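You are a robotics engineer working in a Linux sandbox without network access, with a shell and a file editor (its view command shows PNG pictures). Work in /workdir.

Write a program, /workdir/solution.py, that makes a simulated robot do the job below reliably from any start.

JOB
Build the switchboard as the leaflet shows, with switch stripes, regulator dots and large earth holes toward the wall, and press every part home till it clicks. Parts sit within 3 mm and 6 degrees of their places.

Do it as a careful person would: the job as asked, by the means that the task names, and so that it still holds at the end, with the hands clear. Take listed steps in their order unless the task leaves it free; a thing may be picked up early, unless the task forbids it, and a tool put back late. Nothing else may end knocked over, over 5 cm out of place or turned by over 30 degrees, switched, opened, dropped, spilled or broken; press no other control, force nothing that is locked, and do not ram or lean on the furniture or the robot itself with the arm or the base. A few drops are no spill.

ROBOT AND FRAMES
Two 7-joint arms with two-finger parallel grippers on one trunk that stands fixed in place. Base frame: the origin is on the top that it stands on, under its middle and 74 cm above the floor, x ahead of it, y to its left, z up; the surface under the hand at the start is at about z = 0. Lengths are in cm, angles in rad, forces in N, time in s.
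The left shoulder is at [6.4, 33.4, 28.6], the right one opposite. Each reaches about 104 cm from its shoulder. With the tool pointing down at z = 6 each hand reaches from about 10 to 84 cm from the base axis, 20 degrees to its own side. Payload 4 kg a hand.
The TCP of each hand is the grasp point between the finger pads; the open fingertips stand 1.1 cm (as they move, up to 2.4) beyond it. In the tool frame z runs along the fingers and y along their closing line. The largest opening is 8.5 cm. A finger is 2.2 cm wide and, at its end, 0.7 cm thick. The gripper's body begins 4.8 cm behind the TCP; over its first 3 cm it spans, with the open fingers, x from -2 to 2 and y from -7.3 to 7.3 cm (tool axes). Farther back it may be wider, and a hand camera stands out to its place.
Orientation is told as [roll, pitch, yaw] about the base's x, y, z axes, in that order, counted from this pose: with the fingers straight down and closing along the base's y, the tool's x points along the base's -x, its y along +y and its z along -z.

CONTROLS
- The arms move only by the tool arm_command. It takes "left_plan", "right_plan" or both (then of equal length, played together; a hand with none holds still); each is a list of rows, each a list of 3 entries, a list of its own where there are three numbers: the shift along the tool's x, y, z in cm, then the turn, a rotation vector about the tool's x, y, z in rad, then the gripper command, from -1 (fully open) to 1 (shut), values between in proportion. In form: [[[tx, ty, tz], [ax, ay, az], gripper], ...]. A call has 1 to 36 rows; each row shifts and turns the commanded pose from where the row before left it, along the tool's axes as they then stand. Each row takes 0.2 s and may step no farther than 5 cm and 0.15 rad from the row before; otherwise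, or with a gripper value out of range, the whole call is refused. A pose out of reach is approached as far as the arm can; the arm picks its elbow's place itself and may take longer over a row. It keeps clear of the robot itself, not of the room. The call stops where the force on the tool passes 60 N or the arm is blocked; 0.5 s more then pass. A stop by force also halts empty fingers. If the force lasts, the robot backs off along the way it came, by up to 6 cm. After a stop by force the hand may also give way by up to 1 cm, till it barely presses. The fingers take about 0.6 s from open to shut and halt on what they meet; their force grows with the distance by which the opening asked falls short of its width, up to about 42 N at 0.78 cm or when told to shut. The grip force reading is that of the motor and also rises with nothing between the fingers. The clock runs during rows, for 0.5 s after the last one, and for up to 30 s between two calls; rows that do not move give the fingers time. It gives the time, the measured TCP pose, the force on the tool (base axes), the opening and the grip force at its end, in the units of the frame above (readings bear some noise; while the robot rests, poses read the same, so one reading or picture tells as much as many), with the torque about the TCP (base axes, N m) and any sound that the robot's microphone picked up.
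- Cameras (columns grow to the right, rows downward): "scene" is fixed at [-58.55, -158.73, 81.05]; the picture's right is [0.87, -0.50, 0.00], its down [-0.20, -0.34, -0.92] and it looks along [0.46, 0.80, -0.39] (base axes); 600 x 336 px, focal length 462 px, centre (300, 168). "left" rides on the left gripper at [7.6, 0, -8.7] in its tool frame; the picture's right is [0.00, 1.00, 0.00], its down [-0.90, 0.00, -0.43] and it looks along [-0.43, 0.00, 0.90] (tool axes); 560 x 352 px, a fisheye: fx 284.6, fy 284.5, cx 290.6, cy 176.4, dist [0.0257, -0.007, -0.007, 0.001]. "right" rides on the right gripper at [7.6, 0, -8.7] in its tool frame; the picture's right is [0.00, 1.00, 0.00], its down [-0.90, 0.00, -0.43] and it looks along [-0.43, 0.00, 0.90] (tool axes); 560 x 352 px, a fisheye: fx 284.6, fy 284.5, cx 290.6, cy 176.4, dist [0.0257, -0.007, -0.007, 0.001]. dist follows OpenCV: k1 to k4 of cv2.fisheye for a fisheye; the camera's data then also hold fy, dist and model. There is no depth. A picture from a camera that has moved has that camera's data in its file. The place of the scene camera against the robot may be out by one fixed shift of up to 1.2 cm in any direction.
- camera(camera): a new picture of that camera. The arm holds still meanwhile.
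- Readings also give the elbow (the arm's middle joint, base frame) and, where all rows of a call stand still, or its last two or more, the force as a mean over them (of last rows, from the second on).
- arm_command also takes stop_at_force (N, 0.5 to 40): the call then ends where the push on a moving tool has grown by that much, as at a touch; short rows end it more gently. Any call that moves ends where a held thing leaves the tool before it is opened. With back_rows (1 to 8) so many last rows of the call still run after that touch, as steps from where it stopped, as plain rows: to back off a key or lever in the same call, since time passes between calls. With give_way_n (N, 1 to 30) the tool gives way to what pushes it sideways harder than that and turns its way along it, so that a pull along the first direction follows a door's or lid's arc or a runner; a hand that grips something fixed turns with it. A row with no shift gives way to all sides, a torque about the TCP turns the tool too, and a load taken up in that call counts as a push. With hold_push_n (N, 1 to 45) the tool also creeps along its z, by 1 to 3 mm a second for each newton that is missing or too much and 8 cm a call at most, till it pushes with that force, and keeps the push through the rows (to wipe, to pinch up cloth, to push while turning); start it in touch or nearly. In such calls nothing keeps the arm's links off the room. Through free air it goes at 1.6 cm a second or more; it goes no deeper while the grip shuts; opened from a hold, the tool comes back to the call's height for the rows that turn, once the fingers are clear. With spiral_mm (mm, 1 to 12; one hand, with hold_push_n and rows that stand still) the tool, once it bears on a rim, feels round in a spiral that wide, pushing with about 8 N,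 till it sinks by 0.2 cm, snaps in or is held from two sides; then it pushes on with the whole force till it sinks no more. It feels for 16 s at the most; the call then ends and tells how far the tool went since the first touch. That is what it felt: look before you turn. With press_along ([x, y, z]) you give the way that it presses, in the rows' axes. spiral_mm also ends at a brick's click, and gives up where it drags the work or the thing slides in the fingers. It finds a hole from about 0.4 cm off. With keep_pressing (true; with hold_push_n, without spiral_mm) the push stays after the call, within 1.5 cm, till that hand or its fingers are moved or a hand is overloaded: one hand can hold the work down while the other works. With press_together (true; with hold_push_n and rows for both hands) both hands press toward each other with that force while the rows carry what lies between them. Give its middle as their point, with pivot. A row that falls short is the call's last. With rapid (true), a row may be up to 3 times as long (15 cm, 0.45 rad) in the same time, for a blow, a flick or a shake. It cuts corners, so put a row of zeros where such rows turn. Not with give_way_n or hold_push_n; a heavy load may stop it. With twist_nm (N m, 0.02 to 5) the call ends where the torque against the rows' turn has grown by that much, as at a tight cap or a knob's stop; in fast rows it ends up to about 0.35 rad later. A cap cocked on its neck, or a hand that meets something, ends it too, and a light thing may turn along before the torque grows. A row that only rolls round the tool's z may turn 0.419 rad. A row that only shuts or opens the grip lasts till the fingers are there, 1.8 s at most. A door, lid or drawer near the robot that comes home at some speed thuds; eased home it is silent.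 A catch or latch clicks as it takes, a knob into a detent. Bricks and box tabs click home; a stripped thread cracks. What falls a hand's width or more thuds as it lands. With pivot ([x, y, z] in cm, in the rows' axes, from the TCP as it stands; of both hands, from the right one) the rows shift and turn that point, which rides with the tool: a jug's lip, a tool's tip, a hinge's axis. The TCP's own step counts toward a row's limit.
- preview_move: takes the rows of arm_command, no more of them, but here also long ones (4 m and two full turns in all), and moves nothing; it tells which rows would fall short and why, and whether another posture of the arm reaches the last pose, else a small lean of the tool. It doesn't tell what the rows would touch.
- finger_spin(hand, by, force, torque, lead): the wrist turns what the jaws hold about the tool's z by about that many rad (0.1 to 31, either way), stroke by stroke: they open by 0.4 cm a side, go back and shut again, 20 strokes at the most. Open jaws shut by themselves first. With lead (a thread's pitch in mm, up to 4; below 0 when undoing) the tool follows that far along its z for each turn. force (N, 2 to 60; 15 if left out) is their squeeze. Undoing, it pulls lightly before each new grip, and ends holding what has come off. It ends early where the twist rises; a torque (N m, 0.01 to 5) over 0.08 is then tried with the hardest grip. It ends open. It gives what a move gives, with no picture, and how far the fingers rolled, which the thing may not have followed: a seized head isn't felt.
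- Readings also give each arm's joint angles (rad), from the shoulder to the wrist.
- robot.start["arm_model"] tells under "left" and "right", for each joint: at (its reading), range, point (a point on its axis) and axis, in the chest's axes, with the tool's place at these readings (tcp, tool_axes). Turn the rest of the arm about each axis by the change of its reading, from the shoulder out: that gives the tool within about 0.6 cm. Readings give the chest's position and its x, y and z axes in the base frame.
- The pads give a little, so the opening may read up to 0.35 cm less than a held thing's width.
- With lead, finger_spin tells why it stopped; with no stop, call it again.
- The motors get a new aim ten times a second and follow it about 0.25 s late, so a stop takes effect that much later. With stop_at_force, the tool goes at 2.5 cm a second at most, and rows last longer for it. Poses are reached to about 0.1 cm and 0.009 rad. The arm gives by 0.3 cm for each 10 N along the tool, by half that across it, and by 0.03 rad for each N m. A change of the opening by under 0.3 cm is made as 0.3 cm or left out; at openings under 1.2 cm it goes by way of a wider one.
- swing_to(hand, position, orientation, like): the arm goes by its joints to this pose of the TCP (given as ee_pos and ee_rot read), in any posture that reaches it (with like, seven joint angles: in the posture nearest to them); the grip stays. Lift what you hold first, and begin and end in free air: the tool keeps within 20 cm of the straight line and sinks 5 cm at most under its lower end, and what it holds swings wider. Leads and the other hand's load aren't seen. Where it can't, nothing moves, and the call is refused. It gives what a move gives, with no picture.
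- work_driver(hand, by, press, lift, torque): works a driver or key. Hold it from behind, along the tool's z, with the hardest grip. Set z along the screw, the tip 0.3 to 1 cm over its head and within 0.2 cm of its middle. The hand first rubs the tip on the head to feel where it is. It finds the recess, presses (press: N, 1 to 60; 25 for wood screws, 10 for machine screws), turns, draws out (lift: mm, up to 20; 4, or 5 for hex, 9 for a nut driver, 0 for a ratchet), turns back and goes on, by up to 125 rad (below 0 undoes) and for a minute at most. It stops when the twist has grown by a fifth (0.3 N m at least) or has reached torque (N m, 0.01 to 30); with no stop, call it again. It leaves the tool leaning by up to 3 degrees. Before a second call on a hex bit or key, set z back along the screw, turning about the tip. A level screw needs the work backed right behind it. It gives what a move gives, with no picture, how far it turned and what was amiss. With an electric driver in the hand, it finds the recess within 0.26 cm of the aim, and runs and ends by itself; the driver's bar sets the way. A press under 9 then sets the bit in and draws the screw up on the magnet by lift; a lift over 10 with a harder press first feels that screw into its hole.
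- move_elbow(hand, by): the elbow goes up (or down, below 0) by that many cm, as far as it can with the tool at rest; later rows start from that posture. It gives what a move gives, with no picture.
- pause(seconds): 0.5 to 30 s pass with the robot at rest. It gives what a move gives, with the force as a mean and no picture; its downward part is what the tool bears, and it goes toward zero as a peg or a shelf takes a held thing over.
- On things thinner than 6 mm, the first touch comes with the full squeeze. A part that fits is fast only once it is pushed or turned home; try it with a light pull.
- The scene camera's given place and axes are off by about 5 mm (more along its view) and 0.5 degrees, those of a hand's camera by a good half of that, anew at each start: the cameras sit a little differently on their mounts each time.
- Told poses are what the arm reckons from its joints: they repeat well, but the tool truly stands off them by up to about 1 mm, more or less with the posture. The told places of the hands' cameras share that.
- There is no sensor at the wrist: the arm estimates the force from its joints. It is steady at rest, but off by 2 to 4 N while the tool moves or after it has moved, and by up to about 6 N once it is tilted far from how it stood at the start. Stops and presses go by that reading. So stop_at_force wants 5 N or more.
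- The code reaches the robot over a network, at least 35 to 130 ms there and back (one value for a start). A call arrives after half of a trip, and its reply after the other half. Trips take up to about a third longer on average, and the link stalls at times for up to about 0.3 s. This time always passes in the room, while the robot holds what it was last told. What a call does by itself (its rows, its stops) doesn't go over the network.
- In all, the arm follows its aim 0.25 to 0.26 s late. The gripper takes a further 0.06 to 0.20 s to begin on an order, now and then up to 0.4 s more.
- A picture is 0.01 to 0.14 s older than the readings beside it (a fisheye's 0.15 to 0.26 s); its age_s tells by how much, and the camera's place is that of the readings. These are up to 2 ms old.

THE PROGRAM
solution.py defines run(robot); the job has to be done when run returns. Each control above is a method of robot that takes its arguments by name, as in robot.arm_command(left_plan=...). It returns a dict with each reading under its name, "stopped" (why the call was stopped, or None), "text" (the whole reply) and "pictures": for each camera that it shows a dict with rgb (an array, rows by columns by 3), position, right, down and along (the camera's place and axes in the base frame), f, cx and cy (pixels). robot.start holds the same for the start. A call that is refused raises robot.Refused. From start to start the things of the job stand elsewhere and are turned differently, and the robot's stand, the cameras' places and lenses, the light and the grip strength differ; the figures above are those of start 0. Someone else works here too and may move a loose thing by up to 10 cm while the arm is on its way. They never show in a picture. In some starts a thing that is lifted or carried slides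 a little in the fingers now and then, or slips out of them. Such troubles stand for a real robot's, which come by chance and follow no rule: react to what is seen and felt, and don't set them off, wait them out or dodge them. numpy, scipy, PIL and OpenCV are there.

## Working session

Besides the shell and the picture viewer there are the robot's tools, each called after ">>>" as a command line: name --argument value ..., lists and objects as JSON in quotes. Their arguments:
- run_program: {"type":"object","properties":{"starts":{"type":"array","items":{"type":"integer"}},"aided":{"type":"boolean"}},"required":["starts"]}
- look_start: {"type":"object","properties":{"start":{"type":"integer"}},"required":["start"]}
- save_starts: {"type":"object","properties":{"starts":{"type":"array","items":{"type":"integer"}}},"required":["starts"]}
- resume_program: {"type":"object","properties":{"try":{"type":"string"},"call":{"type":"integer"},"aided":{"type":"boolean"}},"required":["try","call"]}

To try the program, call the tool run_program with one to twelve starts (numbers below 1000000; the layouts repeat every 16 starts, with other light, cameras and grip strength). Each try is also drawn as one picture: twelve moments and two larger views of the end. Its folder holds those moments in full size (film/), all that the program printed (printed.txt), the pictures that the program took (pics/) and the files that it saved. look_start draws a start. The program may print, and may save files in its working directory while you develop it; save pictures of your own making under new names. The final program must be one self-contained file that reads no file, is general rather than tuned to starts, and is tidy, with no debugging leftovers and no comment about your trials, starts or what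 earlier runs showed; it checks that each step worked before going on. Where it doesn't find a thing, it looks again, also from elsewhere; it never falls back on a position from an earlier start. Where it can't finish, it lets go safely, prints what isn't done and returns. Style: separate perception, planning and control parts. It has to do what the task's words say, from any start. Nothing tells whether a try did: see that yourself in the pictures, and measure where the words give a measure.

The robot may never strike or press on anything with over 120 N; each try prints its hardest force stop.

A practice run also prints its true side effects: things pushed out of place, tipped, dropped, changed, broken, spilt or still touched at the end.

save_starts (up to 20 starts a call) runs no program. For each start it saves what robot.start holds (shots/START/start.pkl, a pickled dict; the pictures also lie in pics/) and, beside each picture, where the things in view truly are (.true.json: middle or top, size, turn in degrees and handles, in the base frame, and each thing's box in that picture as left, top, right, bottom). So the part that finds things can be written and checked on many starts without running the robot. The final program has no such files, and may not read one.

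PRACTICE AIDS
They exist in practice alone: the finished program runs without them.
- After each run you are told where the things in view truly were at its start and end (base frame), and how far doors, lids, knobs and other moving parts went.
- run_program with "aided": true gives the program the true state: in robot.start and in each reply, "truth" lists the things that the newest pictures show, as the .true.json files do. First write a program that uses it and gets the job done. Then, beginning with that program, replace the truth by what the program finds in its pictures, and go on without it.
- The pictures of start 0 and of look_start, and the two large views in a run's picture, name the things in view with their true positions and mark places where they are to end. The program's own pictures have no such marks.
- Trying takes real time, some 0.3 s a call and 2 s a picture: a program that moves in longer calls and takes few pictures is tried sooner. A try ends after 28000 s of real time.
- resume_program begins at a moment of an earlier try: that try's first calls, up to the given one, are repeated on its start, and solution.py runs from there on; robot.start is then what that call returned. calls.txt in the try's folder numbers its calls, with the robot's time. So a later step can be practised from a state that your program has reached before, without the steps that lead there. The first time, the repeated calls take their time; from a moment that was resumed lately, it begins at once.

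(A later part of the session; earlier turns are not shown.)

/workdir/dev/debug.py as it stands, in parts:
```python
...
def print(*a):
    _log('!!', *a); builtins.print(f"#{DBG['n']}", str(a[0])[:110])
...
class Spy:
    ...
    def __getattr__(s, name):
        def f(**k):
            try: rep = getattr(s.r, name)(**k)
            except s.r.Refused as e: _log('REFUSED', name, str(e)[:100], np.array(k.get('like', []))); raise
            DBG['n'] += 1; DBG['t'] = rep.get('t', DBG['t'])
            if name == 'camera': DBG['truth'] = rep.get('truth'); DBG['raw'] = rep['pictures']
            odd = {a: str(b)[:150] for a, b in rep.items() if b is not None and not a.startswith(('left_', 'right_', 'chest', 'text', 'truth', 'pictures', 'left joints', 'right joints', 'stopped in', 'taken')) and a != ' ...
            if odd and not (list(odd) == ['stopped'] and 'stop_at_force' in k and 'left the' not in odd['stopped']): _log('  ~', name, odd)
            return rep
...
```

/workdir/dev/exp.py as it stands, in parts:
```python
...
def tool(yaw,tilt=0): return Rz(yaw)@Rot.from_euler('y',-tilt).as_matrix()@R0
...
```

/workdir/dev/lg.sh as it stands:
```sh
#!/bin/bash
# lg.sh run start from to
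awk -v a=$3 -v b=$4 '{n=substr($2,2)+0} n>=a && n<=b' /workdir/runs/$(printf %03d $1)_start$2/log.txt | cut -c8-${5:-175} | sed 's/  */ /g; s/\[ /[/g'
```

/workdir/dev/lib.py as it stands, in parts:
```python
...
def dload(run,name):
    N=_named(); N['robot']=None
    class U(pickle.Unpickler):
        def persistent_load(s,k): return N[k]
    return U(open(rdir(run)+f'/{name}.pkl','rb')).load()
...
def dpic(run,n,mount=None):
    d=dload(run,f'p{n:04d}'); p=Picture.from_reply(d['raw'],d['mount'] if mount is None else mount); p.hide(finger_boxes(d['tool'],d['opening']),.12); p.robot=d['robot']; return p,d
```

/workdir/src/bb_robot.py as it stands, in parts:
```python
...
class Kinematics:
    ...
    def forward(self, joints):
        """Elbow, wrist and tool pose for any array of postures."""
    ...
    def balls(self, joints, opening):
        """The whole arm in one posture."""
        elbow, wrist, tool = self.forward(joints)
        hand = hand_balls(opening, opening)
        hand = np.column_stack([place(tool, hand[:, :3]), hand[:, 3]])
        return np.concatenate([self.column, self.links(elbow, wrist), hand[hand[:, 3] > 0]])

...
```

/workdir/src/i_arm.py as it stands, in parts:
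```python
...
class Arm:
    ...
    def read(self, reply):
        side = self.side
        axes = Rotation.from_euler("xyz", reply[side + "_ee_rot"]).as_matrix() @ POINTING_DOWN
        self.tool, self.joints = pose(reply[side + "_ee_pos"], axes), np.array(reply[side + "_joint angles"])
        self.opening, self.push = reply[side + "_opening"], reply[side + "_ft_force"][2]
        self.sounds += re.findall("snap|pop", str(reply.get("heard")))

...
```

```bash
cd /workdir; dev/lg.sh 16 1 460 545 150 | grep -v "^#[0-9]* push"; echo; dev/lg.sh 16 3 525 700 190| grep -v "^#[0-9]* push"; dev/lg.sh 16 3 372 392 190;  grep -h "take.*-> seat" runs/016*/log.txt | sed 's/.*take . \(.*\) at .*doubt \([0-9.]*\).*/\1 \2/' | awk '$NF<7 && !/lens|grip|cover/' | tr '\n' ';'
python - <<'EOF'
exec(open('/workdir/dev/lib.py').read())
print([dload(r,f'p{n:04d}')['opening'] for r,n in (((16,1),705),((16,2),677),((16,7),663),((16,7),691),((16,7),783))])
EOF
```

```text
#462 take l indicator at [26.42 21.53 1.08] up 0.07 tilt -42 w 4.5/5.8 cost 59 doubt 6.6 -> [24.07 -0.13] 44 | true indicator m d=[-0.02 -0.03
#465 REFUSED swing_to it found no way there; nothing moved [0.52 0.73 0. 1.89 -0.74 1.1 2.64]
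#469 hold fit 0.66 d [-0.11 0.03 0.18] rot [0. -2.5 -0. ] | true indicator m d=[0.09 0.01 0.28] yaw 30.0 tilt 0
#471 feel 6 ok left [0.02 0. 0.02] push 4.9
#478 take l indicator at [24.01 -0.19 1.78] up 1.00 tilt 0 w 4.5/5.8 cost 10 doubt 13.1 -> seat 0 | true indicator m d=[0.09 -0.01 0.02] yaw
#485 hold fit 0.52 d [0.23 -0.06 0.21] rot [0. 7. 0.] | true indicator m d=[-0.26 0.13 -0.31] yaw 135.0 tilt 1
#488 feel 20.0 STOP left [0.39 -0.22 1.75] push 0.4
#492 hold fit 0.62 d [-0.4 0.12 0.26] rot [0.4 -11. -0.2] | true indicator m d=[0.06 0.02 0.05] yaw 135.0 tilt 3
#495 feel 20.0 STOP left [0.38 -0.26 1.89] push 0.9
#499 hold fit 0.61 d [-0.03 -0.03 0.11] rot [0.1 7.2 -0. ] | true indicator m d=[0.03 -0.01 0.14] yaw 135.0 tilt 3
#502 feel 20.0 STOP left [0.28 -0.19 1.83] push 1.0
#506 hold fit 0.67 d [-0.04 0.02 0. ] rot [0.1 -7.1 -0. ] | true indicator m d=[0.09 -0.04 0.14] yaw 135.0 tilt 3
#509 feel 20.0 STOP left [0.33 -0.27 1.79] push -1.4
#513 hold fit 0.67 d [-0.03 0.01 0.03] rot [0.1 0.3 0. ] | true indicator m d=[0.16 -0.06 0.21] yaw 135.0 tilt 3
#516 feel 20.0 STOP left [0.36 -0.22 1.74] push 0.8
#517 !! Trying again, since the indicator does not go into its place.
#522 hold fit 0.70 d [-0.07 0.01 0.01] rot [0.1 0.1 -0.1] | true indicator m d=[0.21 -0.06 0.3 ] yaw 150.0 tilt 1
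#524 feel 6 ok left [0.03 0.04 -0.04] push 0.7
#526 === seat 9 indicator
#530 take l indicator at [24.25 -0.14 1.77] up 1.00 tilt 0 w 4.5/5.8 cost 7 doubt 14.2 -> seat 0 | true indicator m d=[0.05 0.04 0.03] yaw 150
#537 hold fit 0.67 d [-0.04 0.03 0.12] rot [0.1 -1.5 0.1] | true indicator m d=[0.14 -0.06 0.11] yaw 135.0 tilt 0
#540 feel 20.0 ok left [-0.06 0.05 0.27] push 5.0

#525 ~ arm_command {'stops so far': '1, the hardest at 60 N'}
#525 feel 20.0 ok left [0.04 -0.02 0.63] push 9.2
#526 ~ arm_command {'stops so far': '1, the hardest at 60 N'}
#527 ~ arm_command {'stops so far': '1, the hardest at 60 N'}
#528 ~ arm_command {'stops so far': '1, the hardest at 60 N'}
#529 ~ arm_command {'stops so far': '1, the hardest at 60 N'}
#530 ~ arm_command {'stops so far': '1, the hardest at 60 N'}
#531 ~ arm_command {'stops so far': '1, the hardest at 60 N'}
#532 ~ arm_command {'stops so far': '1, the hardest at 60 N'}
#532 feel 28 ok left [-0.05 -0.12 1.2 ] push 14.8
#533 ~ arm_command {'heard': 'snap', 'stops so far': '1, the hardest at 60 N'}
#534 ~ arm_command {'stops so far': '1, the hardest at 60 N'}
#535 ~ arm_command {'stops so far': '1, the hardest at 60 N'}
#536 ~ pause {'stops so far': '1, the hardest at 60 N'}
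#537 seated fit 0.56 off [0.07 -0.01 -0.14] rot [0.2 -0.8 -0.5] | true red switch d=[0.01 -0.02 0.01] yaw -45.0 tilt 0
#537 === seat 9 indicator
#537 survey 8 parts; spare {'blank': -1, 'indicator': 2} clutter []
#538 ~ arm_command {'stops so far': '1, the hardest at 60 N'}
#539 ~ swing_to {'stops so far': '1, the hardest at 60 N'}
#540 ~ swing_to {'stops so far': '1, the hardest at 60 N'}
#541 ~ pause {'stops so far': '1, the hardest at 60 N'}
#543 ~ arm_command {'stops so far': '1, the hardest at 60 N'}
#544 ~ swing_to {'stops so far': '1, the hardest at 60 N'}
#545 ~ pause {'stops so far': '1, the hardest at 60 N'}
#546 view l [-54. 27. 21.] 8
#547 ~ arm_command {'stops so far': '1, the hardest at 60 N'}
#548 ~ swing_to {'stops so far': '1, the hardest at 60 N'}
#549 ~ pause {'stops so far': '1, the hardest at 60 N'}
#551 ~ arm_command {'stops so far': '1, the hardest at 60 N'}
#551 take l indicator at [33.13 34.53 1.78] up 1.00 tilt 0 w 4.5/5.8 cost 27 doubt 1.0 -> seat 0 | true regulator g d=[-1.73 -14.53 -0.98] yaw 65.0 tilt 0
#552 ~ arm_command {'stopped': "stopped in row 12 (left hand): the force on the tool changed by as much as was asked; the commanded pose now lies on the row's line, as far along as 
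#552 feel 10 STOP left [0.05 -0.01 1.31] push 2.8
#553 ~ arm_command {'stops so far': '1, the hardest at 60 N'}
#553 !! Trying again, since the fingers met something at the indicator.
#554 ~ arm_command {'stops so far': '1, the hardest at 60 N'}
#554 === seat 9 indicator
#554 survey 8 parts; spare {'blank': -1, 'indicator': 2} clutter []
#555 ~ arm_command {'stops so far': '1, the hardest at 60 N'}
#556 ~ swing_to {'stops so far': '1, the hardest at 60 N'}
#557 ~ pause {'stops so far': '1, the hardest at 60 N'}
#559 ~ arm_command {'stops so far': '1, the hardest at 60 N'}
#560 ~ swing_to {'stops so far': '1, the hardest at 60 N'}
#561 ~ pause {'stops so far': '1, the hardest at 60 N'}
#562 view l [-51. 32. 21.] 8
#563 ~ arm_command {'stops so far': '1, the hardest at 60 N'}
#564 ~ swing_to {'stops so far': '1, the hardest at 60 N'}
#565 ~ pause {'stops so far': '1, the hardest at 60 N'}
#567 ~ arm_command {'stops so far': '1, the hardest at 60 N'}
#567 take l indicator at [33.21 34.84 1.82] up 1.00 tilt 0 w 2.2/3.5 cost 61 doubt 2.6 -> [41.73 13.97] 0 | true regulator g d=[-1.81 -14.84 -1.02] yaw 65.0 tilt 0
#568 ~ arm_command {'stops so far': '1, the hardest at 60 N'}
#569 ~ arm_command {'stops so far': '1, the hardest at 60 N'}
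#570 ~ arm_command {'stops so far': '1, the hardest at 60 N'}
#571 ~ arm_command {'stops so far': '1, the hardest at 60 N'}
#571 !! Trying again, since the fingers did not get the indicator.
#572 ~ arm_command {'stops so far': '1, the hardest at 60 N'}
#572 === seat 9 indicator
#572 survey 8 parts; spare {'blank': -1, 'indicator': 2} clutter []
#573 ~ swing_to {'stops so far': '1, the hardest at 60 N'}
#574 ~ swing_to {'stops so far': '1, the hardest at 60 N'}
#575 ~ pause {'stops so far': '1, the hardest at 60 N'}
#577 ~ arm_command {'stops so far': '1, the hardest at 60 N'}
#577 take l indicator at [34.33 34.39 1.79] up 1.00 tilt 0 w 2.2/3.5 cost 61 doubt 3.1 -> [31.46 -7.07] 0 | true regulator g d=[-2.93 -14.39 -0.99] yaw 65.0 tilt 0
#578 ~ arm_command {'stops so far': '1, the hardest at 60 N'}
#579 ~ arm_command {'stops so far': '1, the hardest at 60 N'}
#580 ~ arm_command {'stops so far': '1, the hardest at 60 N'}
#581 ~ arm_command {'stops so far': '1, the hardest at 60 N'}
#581 !! Trying again, since the fingers did not get the indicator.
#582 ~ arm_command {'stops so far': '1, the hardest at 60 N'}
#582 === seat 9 indicator
#582 survey 8 parts; spare {'blank': -1, 'indicator': 2} clutter []
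#583 ~ swing_to {'stops so far': '1, the hardest at 60 N'}
#584 ~ swing_to {'stops so far': '1, the hardest at 60 N'}
#585 ~ swing_to {'stops so far': '1, the hardest at 60 N'}
#586 ~ arm_command {'stops so far': '1, the hardest at 60 N'}
#587 ~ swing_to {'stops so far': '1, the hardest at 60 N'}
#588 ~ swing_to {'stops so far': '1, the hardest at 60 N'}
#589 ~ swing_to {'stops so far': '1, the hardest at 60 N'}
#590 ~ pause {'stops so far': '1, the hardest at 60 N'}
#592 ~ arm_command {'stops so far': '1, the hardest at 60 N'}
#593 ~ swing_to {'stops so far': '1, the hardest at 60 N'}
#594 ~ pause {'stops so far': '1, the hardest at 60 N'}
#595 view r [-50. 32. 22.] 8
#596 ~ arm_command {'stops so far': '1, the hardest at 60 N'}
#597 ~ swing_to {'stops so far': '1, the hardest at 60 N'}
#598 ~ pause {'stops so far': '1, the hardest at 60 N'}
#600 ~ arm_command {'stops so far': '1, the hardest at 60 N'}
#600 take r indicator at [34.27 34.64 1.8 ] up 1.00 tilt 20 w 4.5/5.8 cost 41 doubt 4.2 -> [41.73 13.97] 20 | true torch d=[-4.47 2.36 0.4 ] yaw 149.0 tilt 0
#601 ~ arm_command {'stopped': "stopped in row 12 (right hand): the force on the tool changed by as much as was asked; the commanded pose now lies on the row's line, as far along as
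#601 feel 10 STOP left [-0.08 0.06 1.8 ] push -0.5
#602 ~ arm_command {'stops so far': '1, the hardest at 60 N'}
#602 !! Trying again, since the fingers met something at the indicator.
#603 ~ arm_command {'stops so far': '1, the hardest at 60 N'}
#603 === seat 9 indicator
#603 survey 8 parts; spare {'blank': -1, 'indicator': 2} clutter []
#604 ~ swing_to {'stops so far': '1, the hardest at 60 N'}
#605 ~ pause {'stops so far': '1, the hardest at 60 N'}
#607 ~ swing_to {'stops so far': '1, the hardest at 60 N'}
#607 take r indicator at [32.8 35.89 1.81] up 1.00 tilt 20 w 4.5/5.8 cost 42 doubt 4.7 -> [41.73 13.97] 20 | true torch d=[-2.9 1.31 0.39] yaw 149.0 tilt 0
#608 ~ arm_command {'stopped': "stopped in row 11 (right hand): the force on the tool changed by as much as was asked; the commanded pose now lies on the row's line, as far along as
#608 feel 10 STOP left [0.01 0.07 2.05] push -2.3
#609 ~ arm_command {'stops so far': '1, the hardest at 60 N'}
#609 !! Trying again, since the fingers met something at the indicator.
#610 ~ arm_command {'stops so far': '1, the hardest at 60 N'}
#610 === seat 9 indicator
#610 survey 8 parts; spare {'blank': -1, 'indicator': 2} clutter []
#611 ~ swing_to {'stops so far': '1, the hardest at 60 N'}
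#612 ~ pause {'stops so far': '1, the hardest at 60 N'}
#614 ~ arm_command {'stops so far': '1, the hardest at 60 N'}
#615 ~ swing_to {'stops so far': '1, the hardest at 60 N'}
#616 ~ swing_to {'stops so far': '1, the hardest at 60 N'}
#617 ~ pause {'stops so far': '1, the hardest at 60 N'}
#618 view r [-48. 23. 19.] 8
#619 ~ arm_command {'stops so far': '1, the hardest at 60 N'}
#620 ~ swing_to {'stops so far': '1, the hardest at 60 N'}
#621 ~ pause {'stops so far': '1, the hardest at 60 N'}
#623 ~ arm_command {'stops so far': '1, the hardest at 60 N'}
#624 ~ arm_command {'stops so far': '1, the hardest at 60 N'}
#625 ~ pause {'stops so far': '1, the hardest at 60 N'}
#626 view r [-48. 23. 19.] 8
#627 ~ arm_command {'stops so far': '1, the hardest at 60 N'}
#628 ~ arm_command {'stops so far': '1, the hardest at 60 N'}
#629 ~ pause {'stops so far': '1, the hardest at 60 N'}
#631 ~ arm_command {'stops so far': '1, the hardest at 60 N'}
#632 ~ swing_to {'stops so far': '1, the hardest at 60 N'}
#633 ~ pause {'stops so far': '1, the hardest at 60 N'}
#634 view r [-52. 32. 22.] 8
#635 ~ arm_command {'stops so far': '1, the hardest at 60 N'}
#636 ~ swing_to {'stops so far': '1, the hardest at 60 N'}
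#637 ~ pause {'stops so far': '1, the hardest at 60 N'}
#639 ~ arm_command {'stops so far': '1, the hardest at 60 N'}
#639 take r indicator at [32.86 35.89 1.81] up 1.00 tilt 45 w 4.5/5.8 cost 46 doubt 6.2 -> [41.73 13.97] 45 | true torch d=[-2.86 1.31 0.39] yaw 149.0 tilt 0
#640 ~ arm_command {'stopped': "stopped in row 12 (right hand): the force on the tool changed by as much as was asked; the commanded pose now lies on the row's line, as far along as
#640 feel 10 STOP left [0.22 0.28 2.19] push -1.1
#641 ~ arm_command {'stops so far': '1, the hardest at 60 N'}
#641 !! Trying again, since the fingers met something at the indicator.
#642 ~ arm_command {'stops so far': '1, the hardest at 60 N'}
#642 === seat 9 indicator
#642 survey 8 parts; spare {'blank': -1, 'indicator': 2} clutter []
#643 ~ swing_to {'stops so far': '1, the hardest at 60 N'}
#644 ~ pause {'stops so far': '1, the hardest at 60 N'}
#646 ~ arm_command {'stops so far': '1, the hardest at 60 N'}
#647 ~ swing_to {'stops so far': '1, the hardest at 60 N'}
#648 ~ pause {'stops so far': '1, the hardest at 60 N'}
#649 view r [-54. 22. 19.] 9
#650 ~ arm_command {'stops so far': '1, the hardest at 60 N'}
#651 ~ swing_to {'stops so far': '1, the hardest at 60 N'}
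#652 ~ pause {'stops so far': '1, the hardest at 60 N'}
#654 ~ arm_command {'stops so far': '1, the hardest at 60 N'}
#655 ~ swing_to {'stops so far': '1, the hardest at 60 N'}
#656 ~ pause {'stops so far': '1, the hardest at 60 N'}
#657 view r [-53. 32. 22.] 10
#658 ~ arm_command {'stops so far': '1, the hardest at 60 N'}
#659 ~ swing_to {'stops so far': '1, the hardest at 60 N'}
#660 ~ swing_to {'stops so far': '1, the hardest at 60 N'}
#661 ~ pause {'stops so far': '1, the hardest at 60 N'}
#663 ~ arm_command {'stops so far': '1, the hardest at 60 N'}
#663 take r indicator at [45.02 -2.08 1.05] up 0.07 tilt -35 w 4.5/5.8 cost 52 doubt 2.2 -> [31.46 -7.07] 51 | true grey blank d=[0.18 0.18 0.05] yaw 48.0 tilt 86
#664 ~ arm_command {'stops so far': '1, the hardest at 60 N'}
#665 ~ arm_command {'stops so far': '1, the hardest at 60 N'}
#666 ~ arm_command {'stops so far': '1, the hardest at 60 N'}
#667 ~ swing_to {'stops so far': '1, the hardest at 60 N'}
#668 ~ swing_to {'stops so far': '1, the hardest at 60 N'}
#669 ~ pause {'stops so far': '1, the hardest at 60 N'}
#670 hold fit 0.60 d [-0.17 0.03 0.15] rot [-0. -2.2 0.1] | true grey blank d=[-0.02 -0.02 -0.07] yaw 120.0 tilt 0
#671 ~ arm_command {'stops so far': '1, the hardest at 60 N'}
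#672 ~ arm_command {'stops so far': '1, the hardest at 60 N'}
#672 feel 6 ok left [-0. -0.04 0.03] push -0.6
#673 ~ arm_command {'stops so far': '1, the hardest at 60 N'}
#674 ~ arm_command {'stops so far': '1, the hardest at 60 N'}
#674 survey 10 parts; spare {'blank': 1, 'indicator': 2} clutter []
#675 ~ swing_to {'stops so far': '1, the hardest at 60 N'}
#676 ~ swing_to {'stops so far': '1, the hardest at 60 N'}
#677 ~ pause {'stops so far': '1, the hardest at 60 N'}
#679 ~ swing_to {'stops so far': '1, the hardest at 60 N'}
#680 ~ swing_to {'stops so far': '1, the hardest at 60 N'}
#681 ~ swing_to {'stops so far': '1, the hardest at 60 N'}
#682 ~ swing_to {'stops so far': '1, the hardest at 60 N'}
#683 ~ swing_to {'stops so far': '1, the hardest at 60 N'}
#684 ~ pause {'stops so far': '1, the hardest at 60 N'}
#686 ~ arm_command {'stops so far': '1, the hardest at 60 N'}
#687 ~ swing_to {'stops so far': '1, the hardest at 60 N'}
#688 ~ pause {'stops so far': '1, the hardest at 60 N'}
#689 view l [-52. 32. 21.] 10
#690 ~ arm_command {'stops so far': '1, the hardest at 60 N'}
#691 ~ swing_to {'stops so far': '1, the hardest at 60 N'}
#692 ~ pause {'stops so far': '1, the hardest at 60 N'}
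#694 ~ arm_command {'stops so far': '1, the hardest at 60 N'}
#694 take l indicator at [32.62 35.94 1.83] up 1.00 tilt 0 w 2.2/3.5 cost 64 doubt 6.2 -> [40.44 21.07] 0 | true regulator g d=[-1.22 -15.94 -1.03] yaw 65.0 tilt 0
#695 ~ arm_command {'stops so far': '1, the hardest at 60 N'}
#696 ~ arm_command {'stops so far': '1, the hardest at 60 N'}
#697 ~ arm_command {'stops so far': '1, the hardest at 60 N'}
#698 ~ arm_command {'stops so far': '1, the hardest at 60 N'}
#698 !! Trying again, since the fingers did not get the indicator.
#699 ~ arm_command {'stops so far': '1, the hardest at 60 N'}
#699 === seat 9 indicator
#699 survey 10 parts; spare {'blank': 2, 'indicator': 1} clutter []
#700 ~ arm_command {'stops so far': '1, the hardest at 60 N'}
#372 ~ arm_command {'stops so far': '1, the hardest at 60 N'}
#373 ~ arm_command {'stopped': "stopped in row 15 (right hand): the force on the tool changed by as much as was asked; the commanded pose now lies on the row's line, as far along as
#373 feel 6 STOP left [-0.03 0.01 0.22] push 0.5
#374 ~ arm_command {'stops so far': '1, the hardest at 60 N'}
#375 ~ arm_command {'stops so far': '1, the hardest at 60 N'}
#375 survey 12 parts; spare {'blank': -1, 'indicator': 2} clutter []
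#376 ~ swing_to {'stops so far': '1, the hardest at 60 N'}
#377 ~ swing_to {'stops so far': '1, the hardest at 60 N'}
#378 ~ swing_to {'stops so far': '1, the hardest at 60 N'}
#379 ~ pause {'stops so far': '1, the hardest at 60 N'}
#381 ~ arm_command {'stops so far': '1, the hardest at 60 N'}
#381 take r white switch at [9.15 16.01 1.07] up 0.07 tilt -35 w 4.5/5.8 cost 80 doubt 13.5 -> [19.16 17.19] 51 | true white switc d=[0.05 -0.01 0.03] yaw -30.0 tilt 86
#382 ~ arm_command {'stops so far': '1, the hardest at 60 N'}
#383 ~ arm_command {'stops so far': '1, the hardest at 60 N'}
#384 ~ arm_command {'stops so far': '1, the hardest at 60 N'}
#384 !! Trying again, since there is no clear way for the arm.
#385 ~ arm_command {'stops so far': '1, the hardest at 60 N'}
#386 ~ swing_to {'stops so far': '1, the hardest at 60 N'}
#387 ~ swing_to {'stops so far': '1, the hardest at 60 N'}
#388 ~ swing_to {'stops so far': '1, the hardest at 60 N'}
#389 ~ swing_to {'stops so far': '1, the hardest at 60 N'}
#390 ~ pause {'stops so far': '1, the hardest at 60 N'}
#391 hold fit 0.74 d [-0.07 -0. 0. ] rot [-0. 0.4 0.1] | true white switc d=[0.02 0.03 0.15] yaw 0.0 tilt 0
#392 ~ arm_command {'stops so far': '1, the hardest at 60 N'}
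indicator 1.0;indicator 5.8;[1.68, 1.67, 1.68, 2.64, 2.6]
```

```bash
cd /workdir; sed -i "s/'stopped in', 'taken'))/'stopped in', 'taken', 'stops so far'))/" dev/debug.py; sed -i 's/| cut -c8/| grep -v "{.stops so far" | cut -c8/' dev/lg.sh; n=$(grep -m1 "stops so far" runs/016_start3/log.txt | awk '{print substr($2,2)}'); dev/lg.sh 16 3 $((n-25)) $((n+12)) 260; cat > /tmp/t.py <<'EOF'
exec(open('/workdir/dev/lib.py').read())
job=dload((16,1),'t0517'); a=job.arm; print(a.side,a.joints,a.tool[:3,3],a.kinematics.limits[1]); e,w,t=a.kinematics.forward(a.joints); print(e,w, a.tool[:3,:3])
print(np.sort(cdist(a.kinematics.balls(a.joints,4.5)[8:,:3],job.arms['right'].kinematics.balls(job.arms['right'].joints,8.5)[:,:3]).min(1))[:3])
p,d=dpic((16,1),537); print(d['tool'])
EOF
python /tmp/t.py
```

```text
#264 view r [-38. -12. 36.] 14
#267 view r [0. -12. 36.] 14
#267 survey 14 parts; spare {'blank': -1, 'indicator': 2} clutter []
#272 take r blank at [31.25 -7.04 1.41] up 1.00 tilt 0 w 4.5/5.8 cost 6 doubt 21.5 -> seat 0 | true grey blank d=[0.05 0.04 0.09] yaw 0.0 tilt 0
#279 hold fit 0.73 d [-0.11 -0. 0.13] rot [-0.2 -1.2 0.1] | true grey blank d=[-0.02 0.03 0.1 ] yaw -45.0 tilt 0
#282 feel 20.0 ok left [0.08 -0. 0.29] push 5.8
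#289 ~ arm_command {'stopped': 'stopped in row 12 (right hand): the force on the tool passed its limit at 60 N (the readings are from after the stop); the commanded pose is now the m', 'heard': 'snap', 'stops so far': '1, the hardest at 60 N'}
#289 feel 28 STOP left [-0.03 0.15 1.1 ] push 1.3
#293 seated fit 0.58 off [0.01 0.03 0.04] rot [0.1 -1. -0. ] | true grey blank d=[-0.02 0.08 0.05] yaw -45.0 tilt 0
#293 === seat 4 white switch
#293 survey 13 parts; spare {'blank': -1, 'indicator': 2} clutter []
#298 take r white switch at [28.08 -17.91 1.12] up 0.07 tilt 10 w 3.4/4.7 cost 127 doubt 15.4 -> [30.02 -6.77] 10 | true white switc d=[0.02 0.01 -0.02] yaw 70.0 tilt 86
left [ 1.03  0.79 -0.04  1.2   0.03  1.08 -0.28] [ 35.82 -19.68  14.65] [3.05 2.2  3.05 2.53 3.05 2.04 3.05]
[22.34  8.06 58.29] [ 34.99 -17.76  45.51] [[ 0.7  -0.71  0.03]
 [-0.71 -0.7  -0.06]
 [ 0.06  0.02 -1.  ]]
[27.74 28.53 29.54]
[[  0.71  -0.71  -0.    35.32]
 [ -0.71  -0.71   0.   -19.56]
 [ -0.     0.    -1.    14.08]
 [  0.     0.     0.     1.  ]]
```

```bash
cd /workdir && ls src dev && wc -l src/*.py && cat src/a_head.py src/b_product.py src/bb_robot.py
```

```text
dev:
base.py
boards.pkl
boards2.pkl
build.py
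crops.py
debug.py
ed.py
exp.py
holds.py
leaflets.pkl
lg.sh
lib.py
measure_board.py
mont.py
mount0.pkl
mv.py
offline.sh
pole.py
pole2.py
seehold.py
stats.npy
stats.py
t1.py
t10.py
t11.py
t2.py
t3.py
t4.py
t5.py
t6.py
t7.py
t8.py
t9.py
t_find.py

src:
a_head.py
b_product.py
bb_robot.py
c_picture.py
d_fit.py
e_sight.py
f_scene.py
g_space.py
h_plan.py
i_arm.py
j_job.py
   118 src/a_head.py
   190 src/b_product.py
   136 src/bb_robot.py
   154 src/c_picture.py
   127 src/d_fit.py
   156 src/e_sight.py
   375 src/f_scene.py
   158 src/g_space.py
   289 src/h_plan.py
   102 src/i_arm.py
   350 src/j_job.py
  2155 total
"""Builds the modular switchboard with two arms and their hand cameras.

Sections: geometry, the product, perception, planning, control, the job.
Lengths are in cm, angles in rad, forces in N. A pose is a 4 x 4 matrix.
"""
import itertools
import re
import warnings
from dataclasses import dataclass, field, replace

import cv2
import numpy as np
from scipy import ndimage
from scipy.sparse.csgraph import dijkstra
from scipy.spatial import ConvexHull
from scipy.spatial.distance import cdist
from scipy.spatial.transform import Rotation

# ======================================================================================
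# Geometry
# ======================================================================================

X, Y, Z = np.eye(3)
POINTING_DOWN = np.diag([-1.0, 1.0, -1.0])


class Trouble(Exception):
    """A step did not work; the job looks again and tries anew."""


def unit(v):
    return v / np.maximum(np.linalg.norm(v, axis=-1, keepdims=True), 1e-9)


def turn(vector):
    return Rotation.from_rotvec(vector).as_matrix()


def turn_vector(matrix):
    return Rotation.from_matrix(matrix).as_rotvec()


def pose(position=(0, 0, 0), axes=np.eye(3)):
    result = np.eye(4)
    result[:3, :3], result[:3, 3] = axes, position
    return result


def flat_pose(x, y, z, yaw):
    c, s = np.cos(yaw), np.sin(yaw)
    return np.array([[c, -s, 0, x], [s, c, 0, y], [0, 0, 1, z], [0, 0, 0, 1.0]])


def inverse(a):
    return pose(-a[:3, :3].T @ a[:3, 3], a[:3, :3].T)


def place(a, points):
    return np.asarray(points, float) @ a[:3, :3].T + a[:3, 3]


def shifted(a, shift):
    result = np.array(a)
    result[..., :3, 3] += shift
    return result


def yaw_of(a):
    return np.arctan2(a[1, 0], a[0, 0])


def apart(a, b):
    """Horizontal distance between two points."""
    return float(np.hypot(a[0] - b[0], a[1] - b[1]))


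def pose_gap(a, b):
    return np.linalg.norm(a[:3, 3] - b[:3, 3]), np.linalg.norm(turn_vector(a[:3, :3].T @ b[:3, :3]))


def tool_axes(yaw, tilt=0.0):
    """Tool axes with the camera toward yaw; a tilt above 0 lifts the camera."""
    return turn(Z * (yaw + np.pi)) @ turn(Y * tilt) @ POINTING_DOWN


def grid(*axes):
    return np.stack(np.meshgrid(*axes, indexing="ij"), -1).reshape(-1, len(axes)).astype(float)


@dataclass
class Box:
    frame: np.ndarray
    half: np.ndarray

    @staticmethod
    def between(frame, low, high):
        low, high = np.array(low, float), np.array(high, float)
        return Box(frame @ pose((low + high) / 2), (high - low) / 2)

    def corners(self, margin=0.0):
        return place(self.frame, grid([-1, 1], [-1, 1], [-1, 1]) * (self.half + margin))

    def distance(self, points):
        excess = np.abs((points - self.frame[:3, 3]) @ self.frame[:3, :3]) - self.half
        outside = np.maximum(excess, 0)
        return np.sqrt((outside * outside).sum(-1)) + np.minimum(excess.max(-1), 0)


def line_distance(points, start, end):
    line, offset = end - start, points - start
    share = np.clip((offset * line).sum(-1) / (line * line).sum(-1), 0, 1)
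    return np.linalg.norm(offset - share[..., None] * line, axis=-1)


def balls_along(start, end, count, radius):
    """Balls as rows of x, y, z and radius."""
    centres = np.linspace(start, end, count, axis=-2)
    return np.concatenate([centres, np.full(centres.shape[:-1] + (1,), radius)], -1)


# ======================================================================================
# The product
# ======================================================================================
# A part's frame has its origin under its foot, z out of its face and y toward the end
# that belongs at the wall. The board's frame lies on its top, with y toward the wall.

TABLE, DARK, WHITE, GREY, RED, ORANGE = range(6)


def oblong(width, length, z, y=0.0):
    corners = np.array([[-1, -1], [1, -1], [1, 1], [-1, 1]]) * [width / 2, length / 2] + [0, y]
    return np.column_stack([corners, np.broadcast_to(z, 4)])


def disc(diameter, z, x=0.0, y=0.0):
    angle = (np.arange(16) + 0.5) * np.pi / 8
    radius = diameter / 2
    return np.column_stack([x + radius * np.cos(angle), y + radius * np.sin(angle), np.full(16, z)])


class Shape:
    """A stack of convex solids, each given as (material, rings of corners, marks on top).

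    Faces that look alike form one patch; patch 0 is the background.
    """

    def __init__(self, *solids):
        faces, self.materials = [], [TABLE]

        def add_patch(polygons, material, span):
            faces.extend((polygon, len(self.materials), span) for polygon in polygons)
            self.materials.append(material)

        for material, rings, marks in solids:
            span = rings[0][:, 2].min(), rings[-1][:, 2].max()
            add_patch([rings[0][::-1]], material, span)
            for low, high in zip(rings, rings[1:]):
                sides = [np.array([low[i - 1], low[i], high[i], high[i - 1]]) for i in range(len(low))]
                for group in [sides] if len(sides) > 4 else [[side] for side in sides]:
                    add_patch(group, material, span)
            add_patch([rings[-1]], material, span)
            for mark_material, ring in marks:
                add_patch([ring], mark_material, span)
        polygons, self.patches, self.spans = zip(*faces)
        self.patches, self.spans, self.materials = map(np.array, (self.patches, self.spans, self.materials))
        self.corners = np.concatenate(polygons)
        ends = np.cumsum([len(polygon) for polygon in polygons])
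        self.faces = [np.arange(end - len(polygon), end) for polygon, end in zip(polygons, ends)]
        self.next_corner = np.concatenate([np.roll(face, -1) for face in self.faces])
        self.face_of_corner = np.repeat(np.arange(len(polygons)), [len(face) for face in self.faces])
        self.normals = np.array([unit(np.cross(p[1] - p[0], p[2] - p[1])) for p in polygons])
        self.middles = np.array([polygon.mean(0) for polygon in polygons])
        self.low, self.high = self.corners.min(0), self.corners.max(0)
        self.centre = (self.low + self.high) / 2

    def box(self, at):
        return Box.between(at, self.low, self.high)

    def facing(self, eye):
        return ((eye - self.middles) * self.normals).sum(1) > 0

    def resting(self, down):
        """The pose on a level surface after tipping onto the side in this direction."""
        planes = ConvexHull(self.corners).equations
        rate = planes[:, :3] @ down
        way = -(planes[:, :3] @ self.centre + planes[:, 3]) / np.where(rate > 1e-6, rate, np.nan)
        plane = planes[np.nanargmin(way)]
        hinge = unit(np.cross(down, -Z)) if abs(down[2]) < 0.5 else Y
        rough = turn(hinge * np.arccos(-down[2]))
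        axes = turn(np.cross(rough @ plane[:3], -Z)) @ rough
        return pose([*-(axes @ self.centre)[:2], -plane[3]], axes)


@dataclass(eq=False)
class Kind:
    """What is known about one sort of part."""
    name: str
    family: str
    shape: Shape
    symmetry: int           # turns about z that look alike; 0 for a round part
    grip_height: float      # where the pads hold it
    press_height: float     # where the fingertips press it
    press_opening: float = 0.0
    grip_offset: float = 0.0
    sink: float = 2.0       # its way down from the first touch to home
    least_entry: float = 0.55
    entry_force: float = 20.0

    def __post_init__(self):
        self.grip_point = np.array([self.grip_offset, 0, self.grip_height])
        sides = [X, -X] if self.symmetry == 0 else [X, -X, Y, -Y]
        self.rests = [self.shape.resting(down) for down in [-Z, *sides, Z]]

    def grip_width(self, axis):
        return COVER_BAR if self.family == "cover" else float(self.shape.high[axis] - self.shape.low[axis])

    def alike(self):
        """The turns of the part's frame that leave the part as it is."""
        return [flat_pose(0, 0, 0, yaw) for yaw in np.linspace(0, 2 * np.pi, self.symmetry or 12, endpoint=False)]


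FACE = 2.9
COVER_BAR = 2.8


def module(width, plate, marks=(), *extras):
    body = [oblong(width - 0.85, 3.4, 0), oblong(width - 0.25, 4.0, 0.3), oblong(width - 0.25, 4.0, 2.05)]
    return Shape((DARK, body, ()), (plate, [oblong(width, 4.5, 2.05), oblong(width, 4.5, FACE)], marks), *extras)


def switch(name, rocker, stripe):
    def sloped(ring):
        return ring + np.outer(0.33 + 0.085 * ring[:, 1], Z)

    foot = oblong(1.8, 3.66, FACE)
    solid = rocker, [foot, sloped(foot)], [(stripe, sloped(oblong(1.0, 0.4, FACE, 1.25)))]
    return Kind(name, "narrow", module(2.2, WHITE, (), solid), 1, 2.47, FACE + 0.33)


def stud(material, diameter, height, z=FACE):
    return material, [disc(diameter, z), disc(diameter, z + height)], ()


def dots(*spots):
    return [(DARK, disc(diameter, FACE, x, y)) for x, y, diameter in spots]


WHITE_SWITCH = switch("white switch", WHITE, DARK)
RED_SWITCH = switch("red switch", RED, WHITE)
BLANK = Kind("blank", "narrow", module(2.2, GREY), 2, 2.47, FACE)
INDICATOR = Kind("indicator", "narrow", module(2.2, WHITE, (), stud(WHITE, 0.95, 0.7)), 2, 2.47, FACE, 1.8)
OUTLET = Kind("outlet", "wide", module(4.5, WHITE, dots(
    (0, 1.2, 0.84), (-0.85, -0.15, 0.54), (0.85, -0.15, 0.54), (-0.96, -1.2, 0.6), (0.96, -1.2, 0.6))), 1, 2.47, FACE)
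REGULATOR = Kind("regulator", "wide", module(4.5, WHITE, dots(*[
    (1.8 * np.sin(angle), 1.8 * np.cos(angle), 0.37 + 0.08 * angle) for angle in np.linspace(-1.75, 1.75, 5)]),
    stud(DARK, 0.6, 1.0)), 1, 2.47, FACE, 1.8)
LENS = Kind("lens", "cap", Shape(stud(ORANGE, 1.63, 1.4, 0)), 0, 1.15, 1.4,
            sink=0.7, least_entry=0.3, entry_force=6)
KNOB = Kind("regulator grip", "cap", Shape(stud(DARK, 2.66, 1.6, 0)), 0, 1.2, 1.6,
            sink=0.95, least_entry=0.4, entry_force=6)
SMALL_KINDS = [WHITE_SWITCH, RED_SWITCH, BLANK, INDICATOR, OUTLET, REGULATOR, LENS, KNOB]


def cover_shape():
    def bar(width, length, x, y):
        return WHITE, [oblong(width, length, z, y) + X * x for z in (0, 0.7)], ()

    return Shape(bar(18.6, COVER_BAR, 0, 0), bar(18.6, 2.1, 0, 7.15), bar(18.6, 2.1, 0, -7.15),
                 bar(2.1, 16.4, 10.35, 0), bar(2.1, 16.4, -10.35, 0))


COVER = Kind("cover", "cover", cover_shape(), 2, 1.1, 0.7, grip_offset=1.15, sink=1.35, least_entry=0.3, entry_force=6)

PITCH, ROW, BOARD_TOP, BATTEN = 2.3, 3.75, 5.2, 1.6


@dataclass(eq=False)
class Seat:
    """Where a part belongs: its column, its row (1 is at the wall) and its foot over the board's top."""
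    kind: Kind
    column: float
    row: int
    foot: float = -2.0

    def pose(self, board):
        return board @ pose((self.column * PITCH, self.row * ROW, self.foot))


# The leaflet's steps, in its order.
SEATS = [
    Seat(WHITE_SWITCH, -3.5, 1), Seat(WHITE_SWITCH, -2.5, 1), Seat(WHITE_SWITCH, -1.5, 1), Seat(BLANK, -0.5, 1),
    Seat(WHITE_SWITCH, 0.5, 1), Seat(WHITE_SWITCH, 1.5, 1), Seat(REGULATOR, 3, 1),
    Seat(OUTLET, -3, -1), Seat(RED_SWITCH, -1.5, -1), Seat(INDICATOR, -0.5, -1),
    Seat(BLANK, 0.5, -1), Seat(RED_SWITCH, 1.5, -1), Seat(OUTLET, 3, -1),
    Seat(LENS, -0.5, -1, 0.9), Seat(KNOB, 3, 1, 0.9),
    Seat(COVER, 0, 0, 0.0),
]


def board_shape():
    slots = [(DARK, oblong(seat.kind.shape.high[0] * 2 - 0.12, 4.09, 0, seat.row * ROW) + X * seat.column * PITCH)
             for seat in SEATS if seat.foot < 0]
    rim = [oblong(22.2, 15.8, -0.01), oblong(22.2, 15.8, 0)]
    return Shape((WHITE, rim, [(GREY, oblong(21.78, 15.4, 0)), *slots]))


BOARD = board_shape()
LEAFLET_WIDTH, LEAFLET_HEIGHT, LEAFLET_LEAN = 42.3, 31.0, 1.075


# ======================================================================================
# The robot's shape and kinematics
# ======================================================================================

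SIDES = ("left", "right")
WIDEST = 8.5
LINK_RADIUS = 5.0
MAST_BALLS = np.concatenate([balls_along([0, 0, 1], [0, 0, 5.5], 3, 5.1), [[-15, 0, 87, 11]]])
MAST_BOXES = [Box.between(pose(), (-13.5, -3.6, 8.8), (8.5, 3.6, 12.9)),
              Box.between(pose((-1.3, 0, 12), turn(Y * -0.23)), (-3.8, -3, 0), (3.2, 3, 80))]


def fingertip(opening):
    """How far the fingertips stand beyond the TCP."""
    return np.sqrt(32.66 - (opening / 2 - 0.5) ** 2) - 3.29


def hand_balls(opening, narrowest):
    """The hand in the tool's frame, for all openings between these two."""
    inner, tip = opening / 2, fingertip(narrowest)
    half = [(x, inner + out, tip - back, 0) for x in (-1.1, 0, 1.1) for out, back in ((0, 0), (0.7, 0), (1.4, 0.6))]
    half += [(x, inner + 0.7, tip - back, 0.8) for x in (-0.45, 0.45) for back in (1.3, 2.4, 3.5)]
    half += [(0, inner + 1.2, tip - 5.5, 2.1), (0, inner / 2 + 3.4, -5.4, 2.1), (0, 5.4, -7.5, 2.2),
             (0, 2, -7, 2.3), (5.8, 2.6, -15.2, 2.6)]
    middle = [(8.1, 0, -9.9, 2.4), (5, 0, -11.5, 2.2), (-3.8, 0, -10.2, 2.6)]
    return np.concatenate([half, np.array(half) * [1, -1, 1, 1], middle, balls_along(Z * -12.5, Z * -31, 6, 4.4)])


def finger_boxes(tool, opening):
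    """What the fingers hide from their own camera."""
    inner, tip = opening / 2, fingertip(opening)
    spans = [(1.1, inner, inner + 1.45, tip - 4, tip), (1.9, inner, inner + 3.2, tip - 6.5, tip - 3.7),
             (1.9, inner / 2, 7.5, -8, min(-4.2, tip - 7.5))]
    return [Box.between(tool @ flat_pose(0, 0, 0, yaw), (-x, near, back), (x, far, front))
            for yaw in (0, np.pi) for x, near, far, back, front in spans]


def joint_turns(angles, axis):
    """Rotation matrices about y (axis 1) or z (axis 2)."""
    first, second = (axis + 1) % 3, (axis + 2) % 3
    result = np.zeros(np.shape(angles) + (3, 3))
    result[..., axis, axis] = 1
    result[..., first, first] = result[..., second, second] = np.cos(angles)
    result[..., second, first] = np.sin(angles)
    result[..., first, second] = -result[..., second, first]
    return result


def chain(angles):
    """The rotation of joints that turn about z, y, z and so on."""
    result = joint_turns(angles[0], 2)
    for index, angle in enumerate(angles[1:]):
        result = result @ joint_turns(angle, 1 + index % 2)
    return result


def wrapped(angle):
    return (angle + np.pi) % (2 * np.pi) - np.pi


class Kinematics:
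    """One arm, measured from the robot's model of it stretched straight up."""
    SWIVELS = np.array([0, 0.45, -0.45, 0.95, -0.95, 1.5, -1.5])

    def __init__(self, model, chest):
        points, axes = np.array(model["point"]) + chest, unit(np.array(model["axis"]))
        tool = pose(np.array(model["tcp"]) + chest, Rotation.from_matrix(np.transpose(model["tool_axes"])).as_matrix())
        for index in reversed(range(7)):
            undo = pose(points[index], turn(-axes[index] * model["at"][index])) @ pose(-points[index])
            points[index + 1:], axes[index + 1:] = place(undo, points[index + 1:]), axes[index + 1:] @ undo[:3, :3].T
            tool = undo @ tool
        self.signs = np.sign((axes * [Z, Y, Z, Y, Z, Y, Z]).sum(1))
        self.limits = np.array(model["range"]).T
        self.shoulder = np.r_[points[0, :2], points[1, 2]]
        self.upper_arm = np.array([0, points[2, 1] - points[0, 1], points[3, 2] - points[1, 2]])
        self.forearm = np.array([0, points[4, 1] - points[2, 1], points[5, 2] - points[3, 2]])
        self.hand_length = tool[2, 3] - points[5, 2]
        self.tool_axes = tool[:3, :3]
        self.column = balls_along(self.shoulder * [1, 1, 0.05], self.shoulder, 8, LINK_RADIUS + 0.3)

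    def forward(self, joints):
        """Elbow, wrist and tool pose for any array of postures."""
        angles = np.moveaxis(joints * self.signs, -1, 0)
        upper = chain(angles[:2])
        lower = upper @ chain(angles[2:4])
        hand = lower @ chain(angles[4:])
        elbow = self.shoulder + upper @ self.upper_arm
        wrist = elbow + lower @ self.forearm
        tool = np.zeros(elbow.shape[:-1] + (4, 4))
        tool[..., :3, :3], tool[..., 3, 3] = hand @ self.tool_axes, 1
        tool[..., :3, 3] = wrist + hand[..., 2] * self.hand_length
        return elbow, wrist, tool

    def links(self, elbow, wrist):
        shoulder = np.broadcast_to(self.shoulder, elbow.shape)
        return np.concatenate([balls_along(shoulder, elbow, 9, LINK_RADIUS + 0.4)[..., 1:, :],
                               balls_along(elbow, wrist, 7, LINK_RADIUS)[..., 1:, :]], -2)

    def balls(self, joints, opening):
        """The whole arm in one posture."""
        elbow, wrist, tool = self.forward(joints)
        hand = hand_balls(opening, opening)
        hand = np.column_stack([place(tool, hand[:, :3]), hand[:, 3]])
        return np.concatenate([self.column, self.links(elbow, wrist), hand[hand[:, 3] > 0]])

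    def postures(self, tools):
        """All elbow-up postures for each tool pose, and how awkward each is (infinite if impossible)."""
        (_, first, upper), (_, second, lower), swivel = self.upper_arm, self.forearm, self.SWIVELS
        hand = tools[:, None, :3, :3] @ self.tool_axes.T
        wrist = tools[:, None, :3, 3] - hand[..., 2] * self.hand_length - self.shoulder
        excess = (wrist ** 2).sum(-1) - self.upper_arm @ self.upper_arm - self.forearm @ self.forearm
        with np.errstate(invalid="ignore", divide="ignore"):
            a, b = 2 * upper * lower, 2 * first * lower * np.sin(swivel)
            bend = np.arctan2(b, a) + np.arccos((excess - 2 * first * second * np.cos(swivel)) / np.hypot(a, b))
            local = self.upper_arm + chain([swivel, bend]) @ self.forearm
            radius = np.hypot(wrist[..., 0], wrist[..., 1])
            heading = np.arctan2(wrist[..., 1], wrist[..., 0]) - np.arcsin(local[..., 1] / radius)
            lean = (np.arctan2(np.sqrt(radius ** 2 - local[..., 1] ** 2), wrist[..., 2])
                    - np.arctan2(local[..., 0], local[..., 2]))
            rest = np.swapaxes(chain([heading, lean, swivel, bend]), -1, -2) @ hand
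            angles = np.stack(np.broadcast_arrays(
                heading, lean, swivel, bend, np.arctan2(rest[..., 1, 2], rest[..., 0, 2]),
                np.arccos(np.clip(rest[..., 2, 2], -1, 1)), np.arctan2(rest[..., 2, 1], -rest[..., 2, 0])), -1)
        flipped = angles * [1, 1, 1, 1, 1, -1, 1] + np.array([0, 0, 0, 0, np.pi, 0, np.pi])
        joints = np.nan_to_num(wrapped(np.concatenate([angles, flipped], 1)) * self.signs, nan=np.pi)
        room = np.minimum(joints - self.limits[0], self.limits[1] - joints).min(-1)
        size = np.abs(joints)
        cost = 2 * size[..., 2] + 3 * ramp(room, 0.25, 0) + 5 * ramp(size[..., 3], 0.75, 0.3)
        cost += 3 * ramp(size[..., 4], 1.6, 3) + 3 * ramp(size[..., 0], 2.0, 3)
        return joints, np.where((room > 0.05) & (size[..., 3] > 0.3), cost, np.inf)


def swing_time(first, second):
    return 0.8 + 2.9 * np.abs(first - second).max(-1)
```

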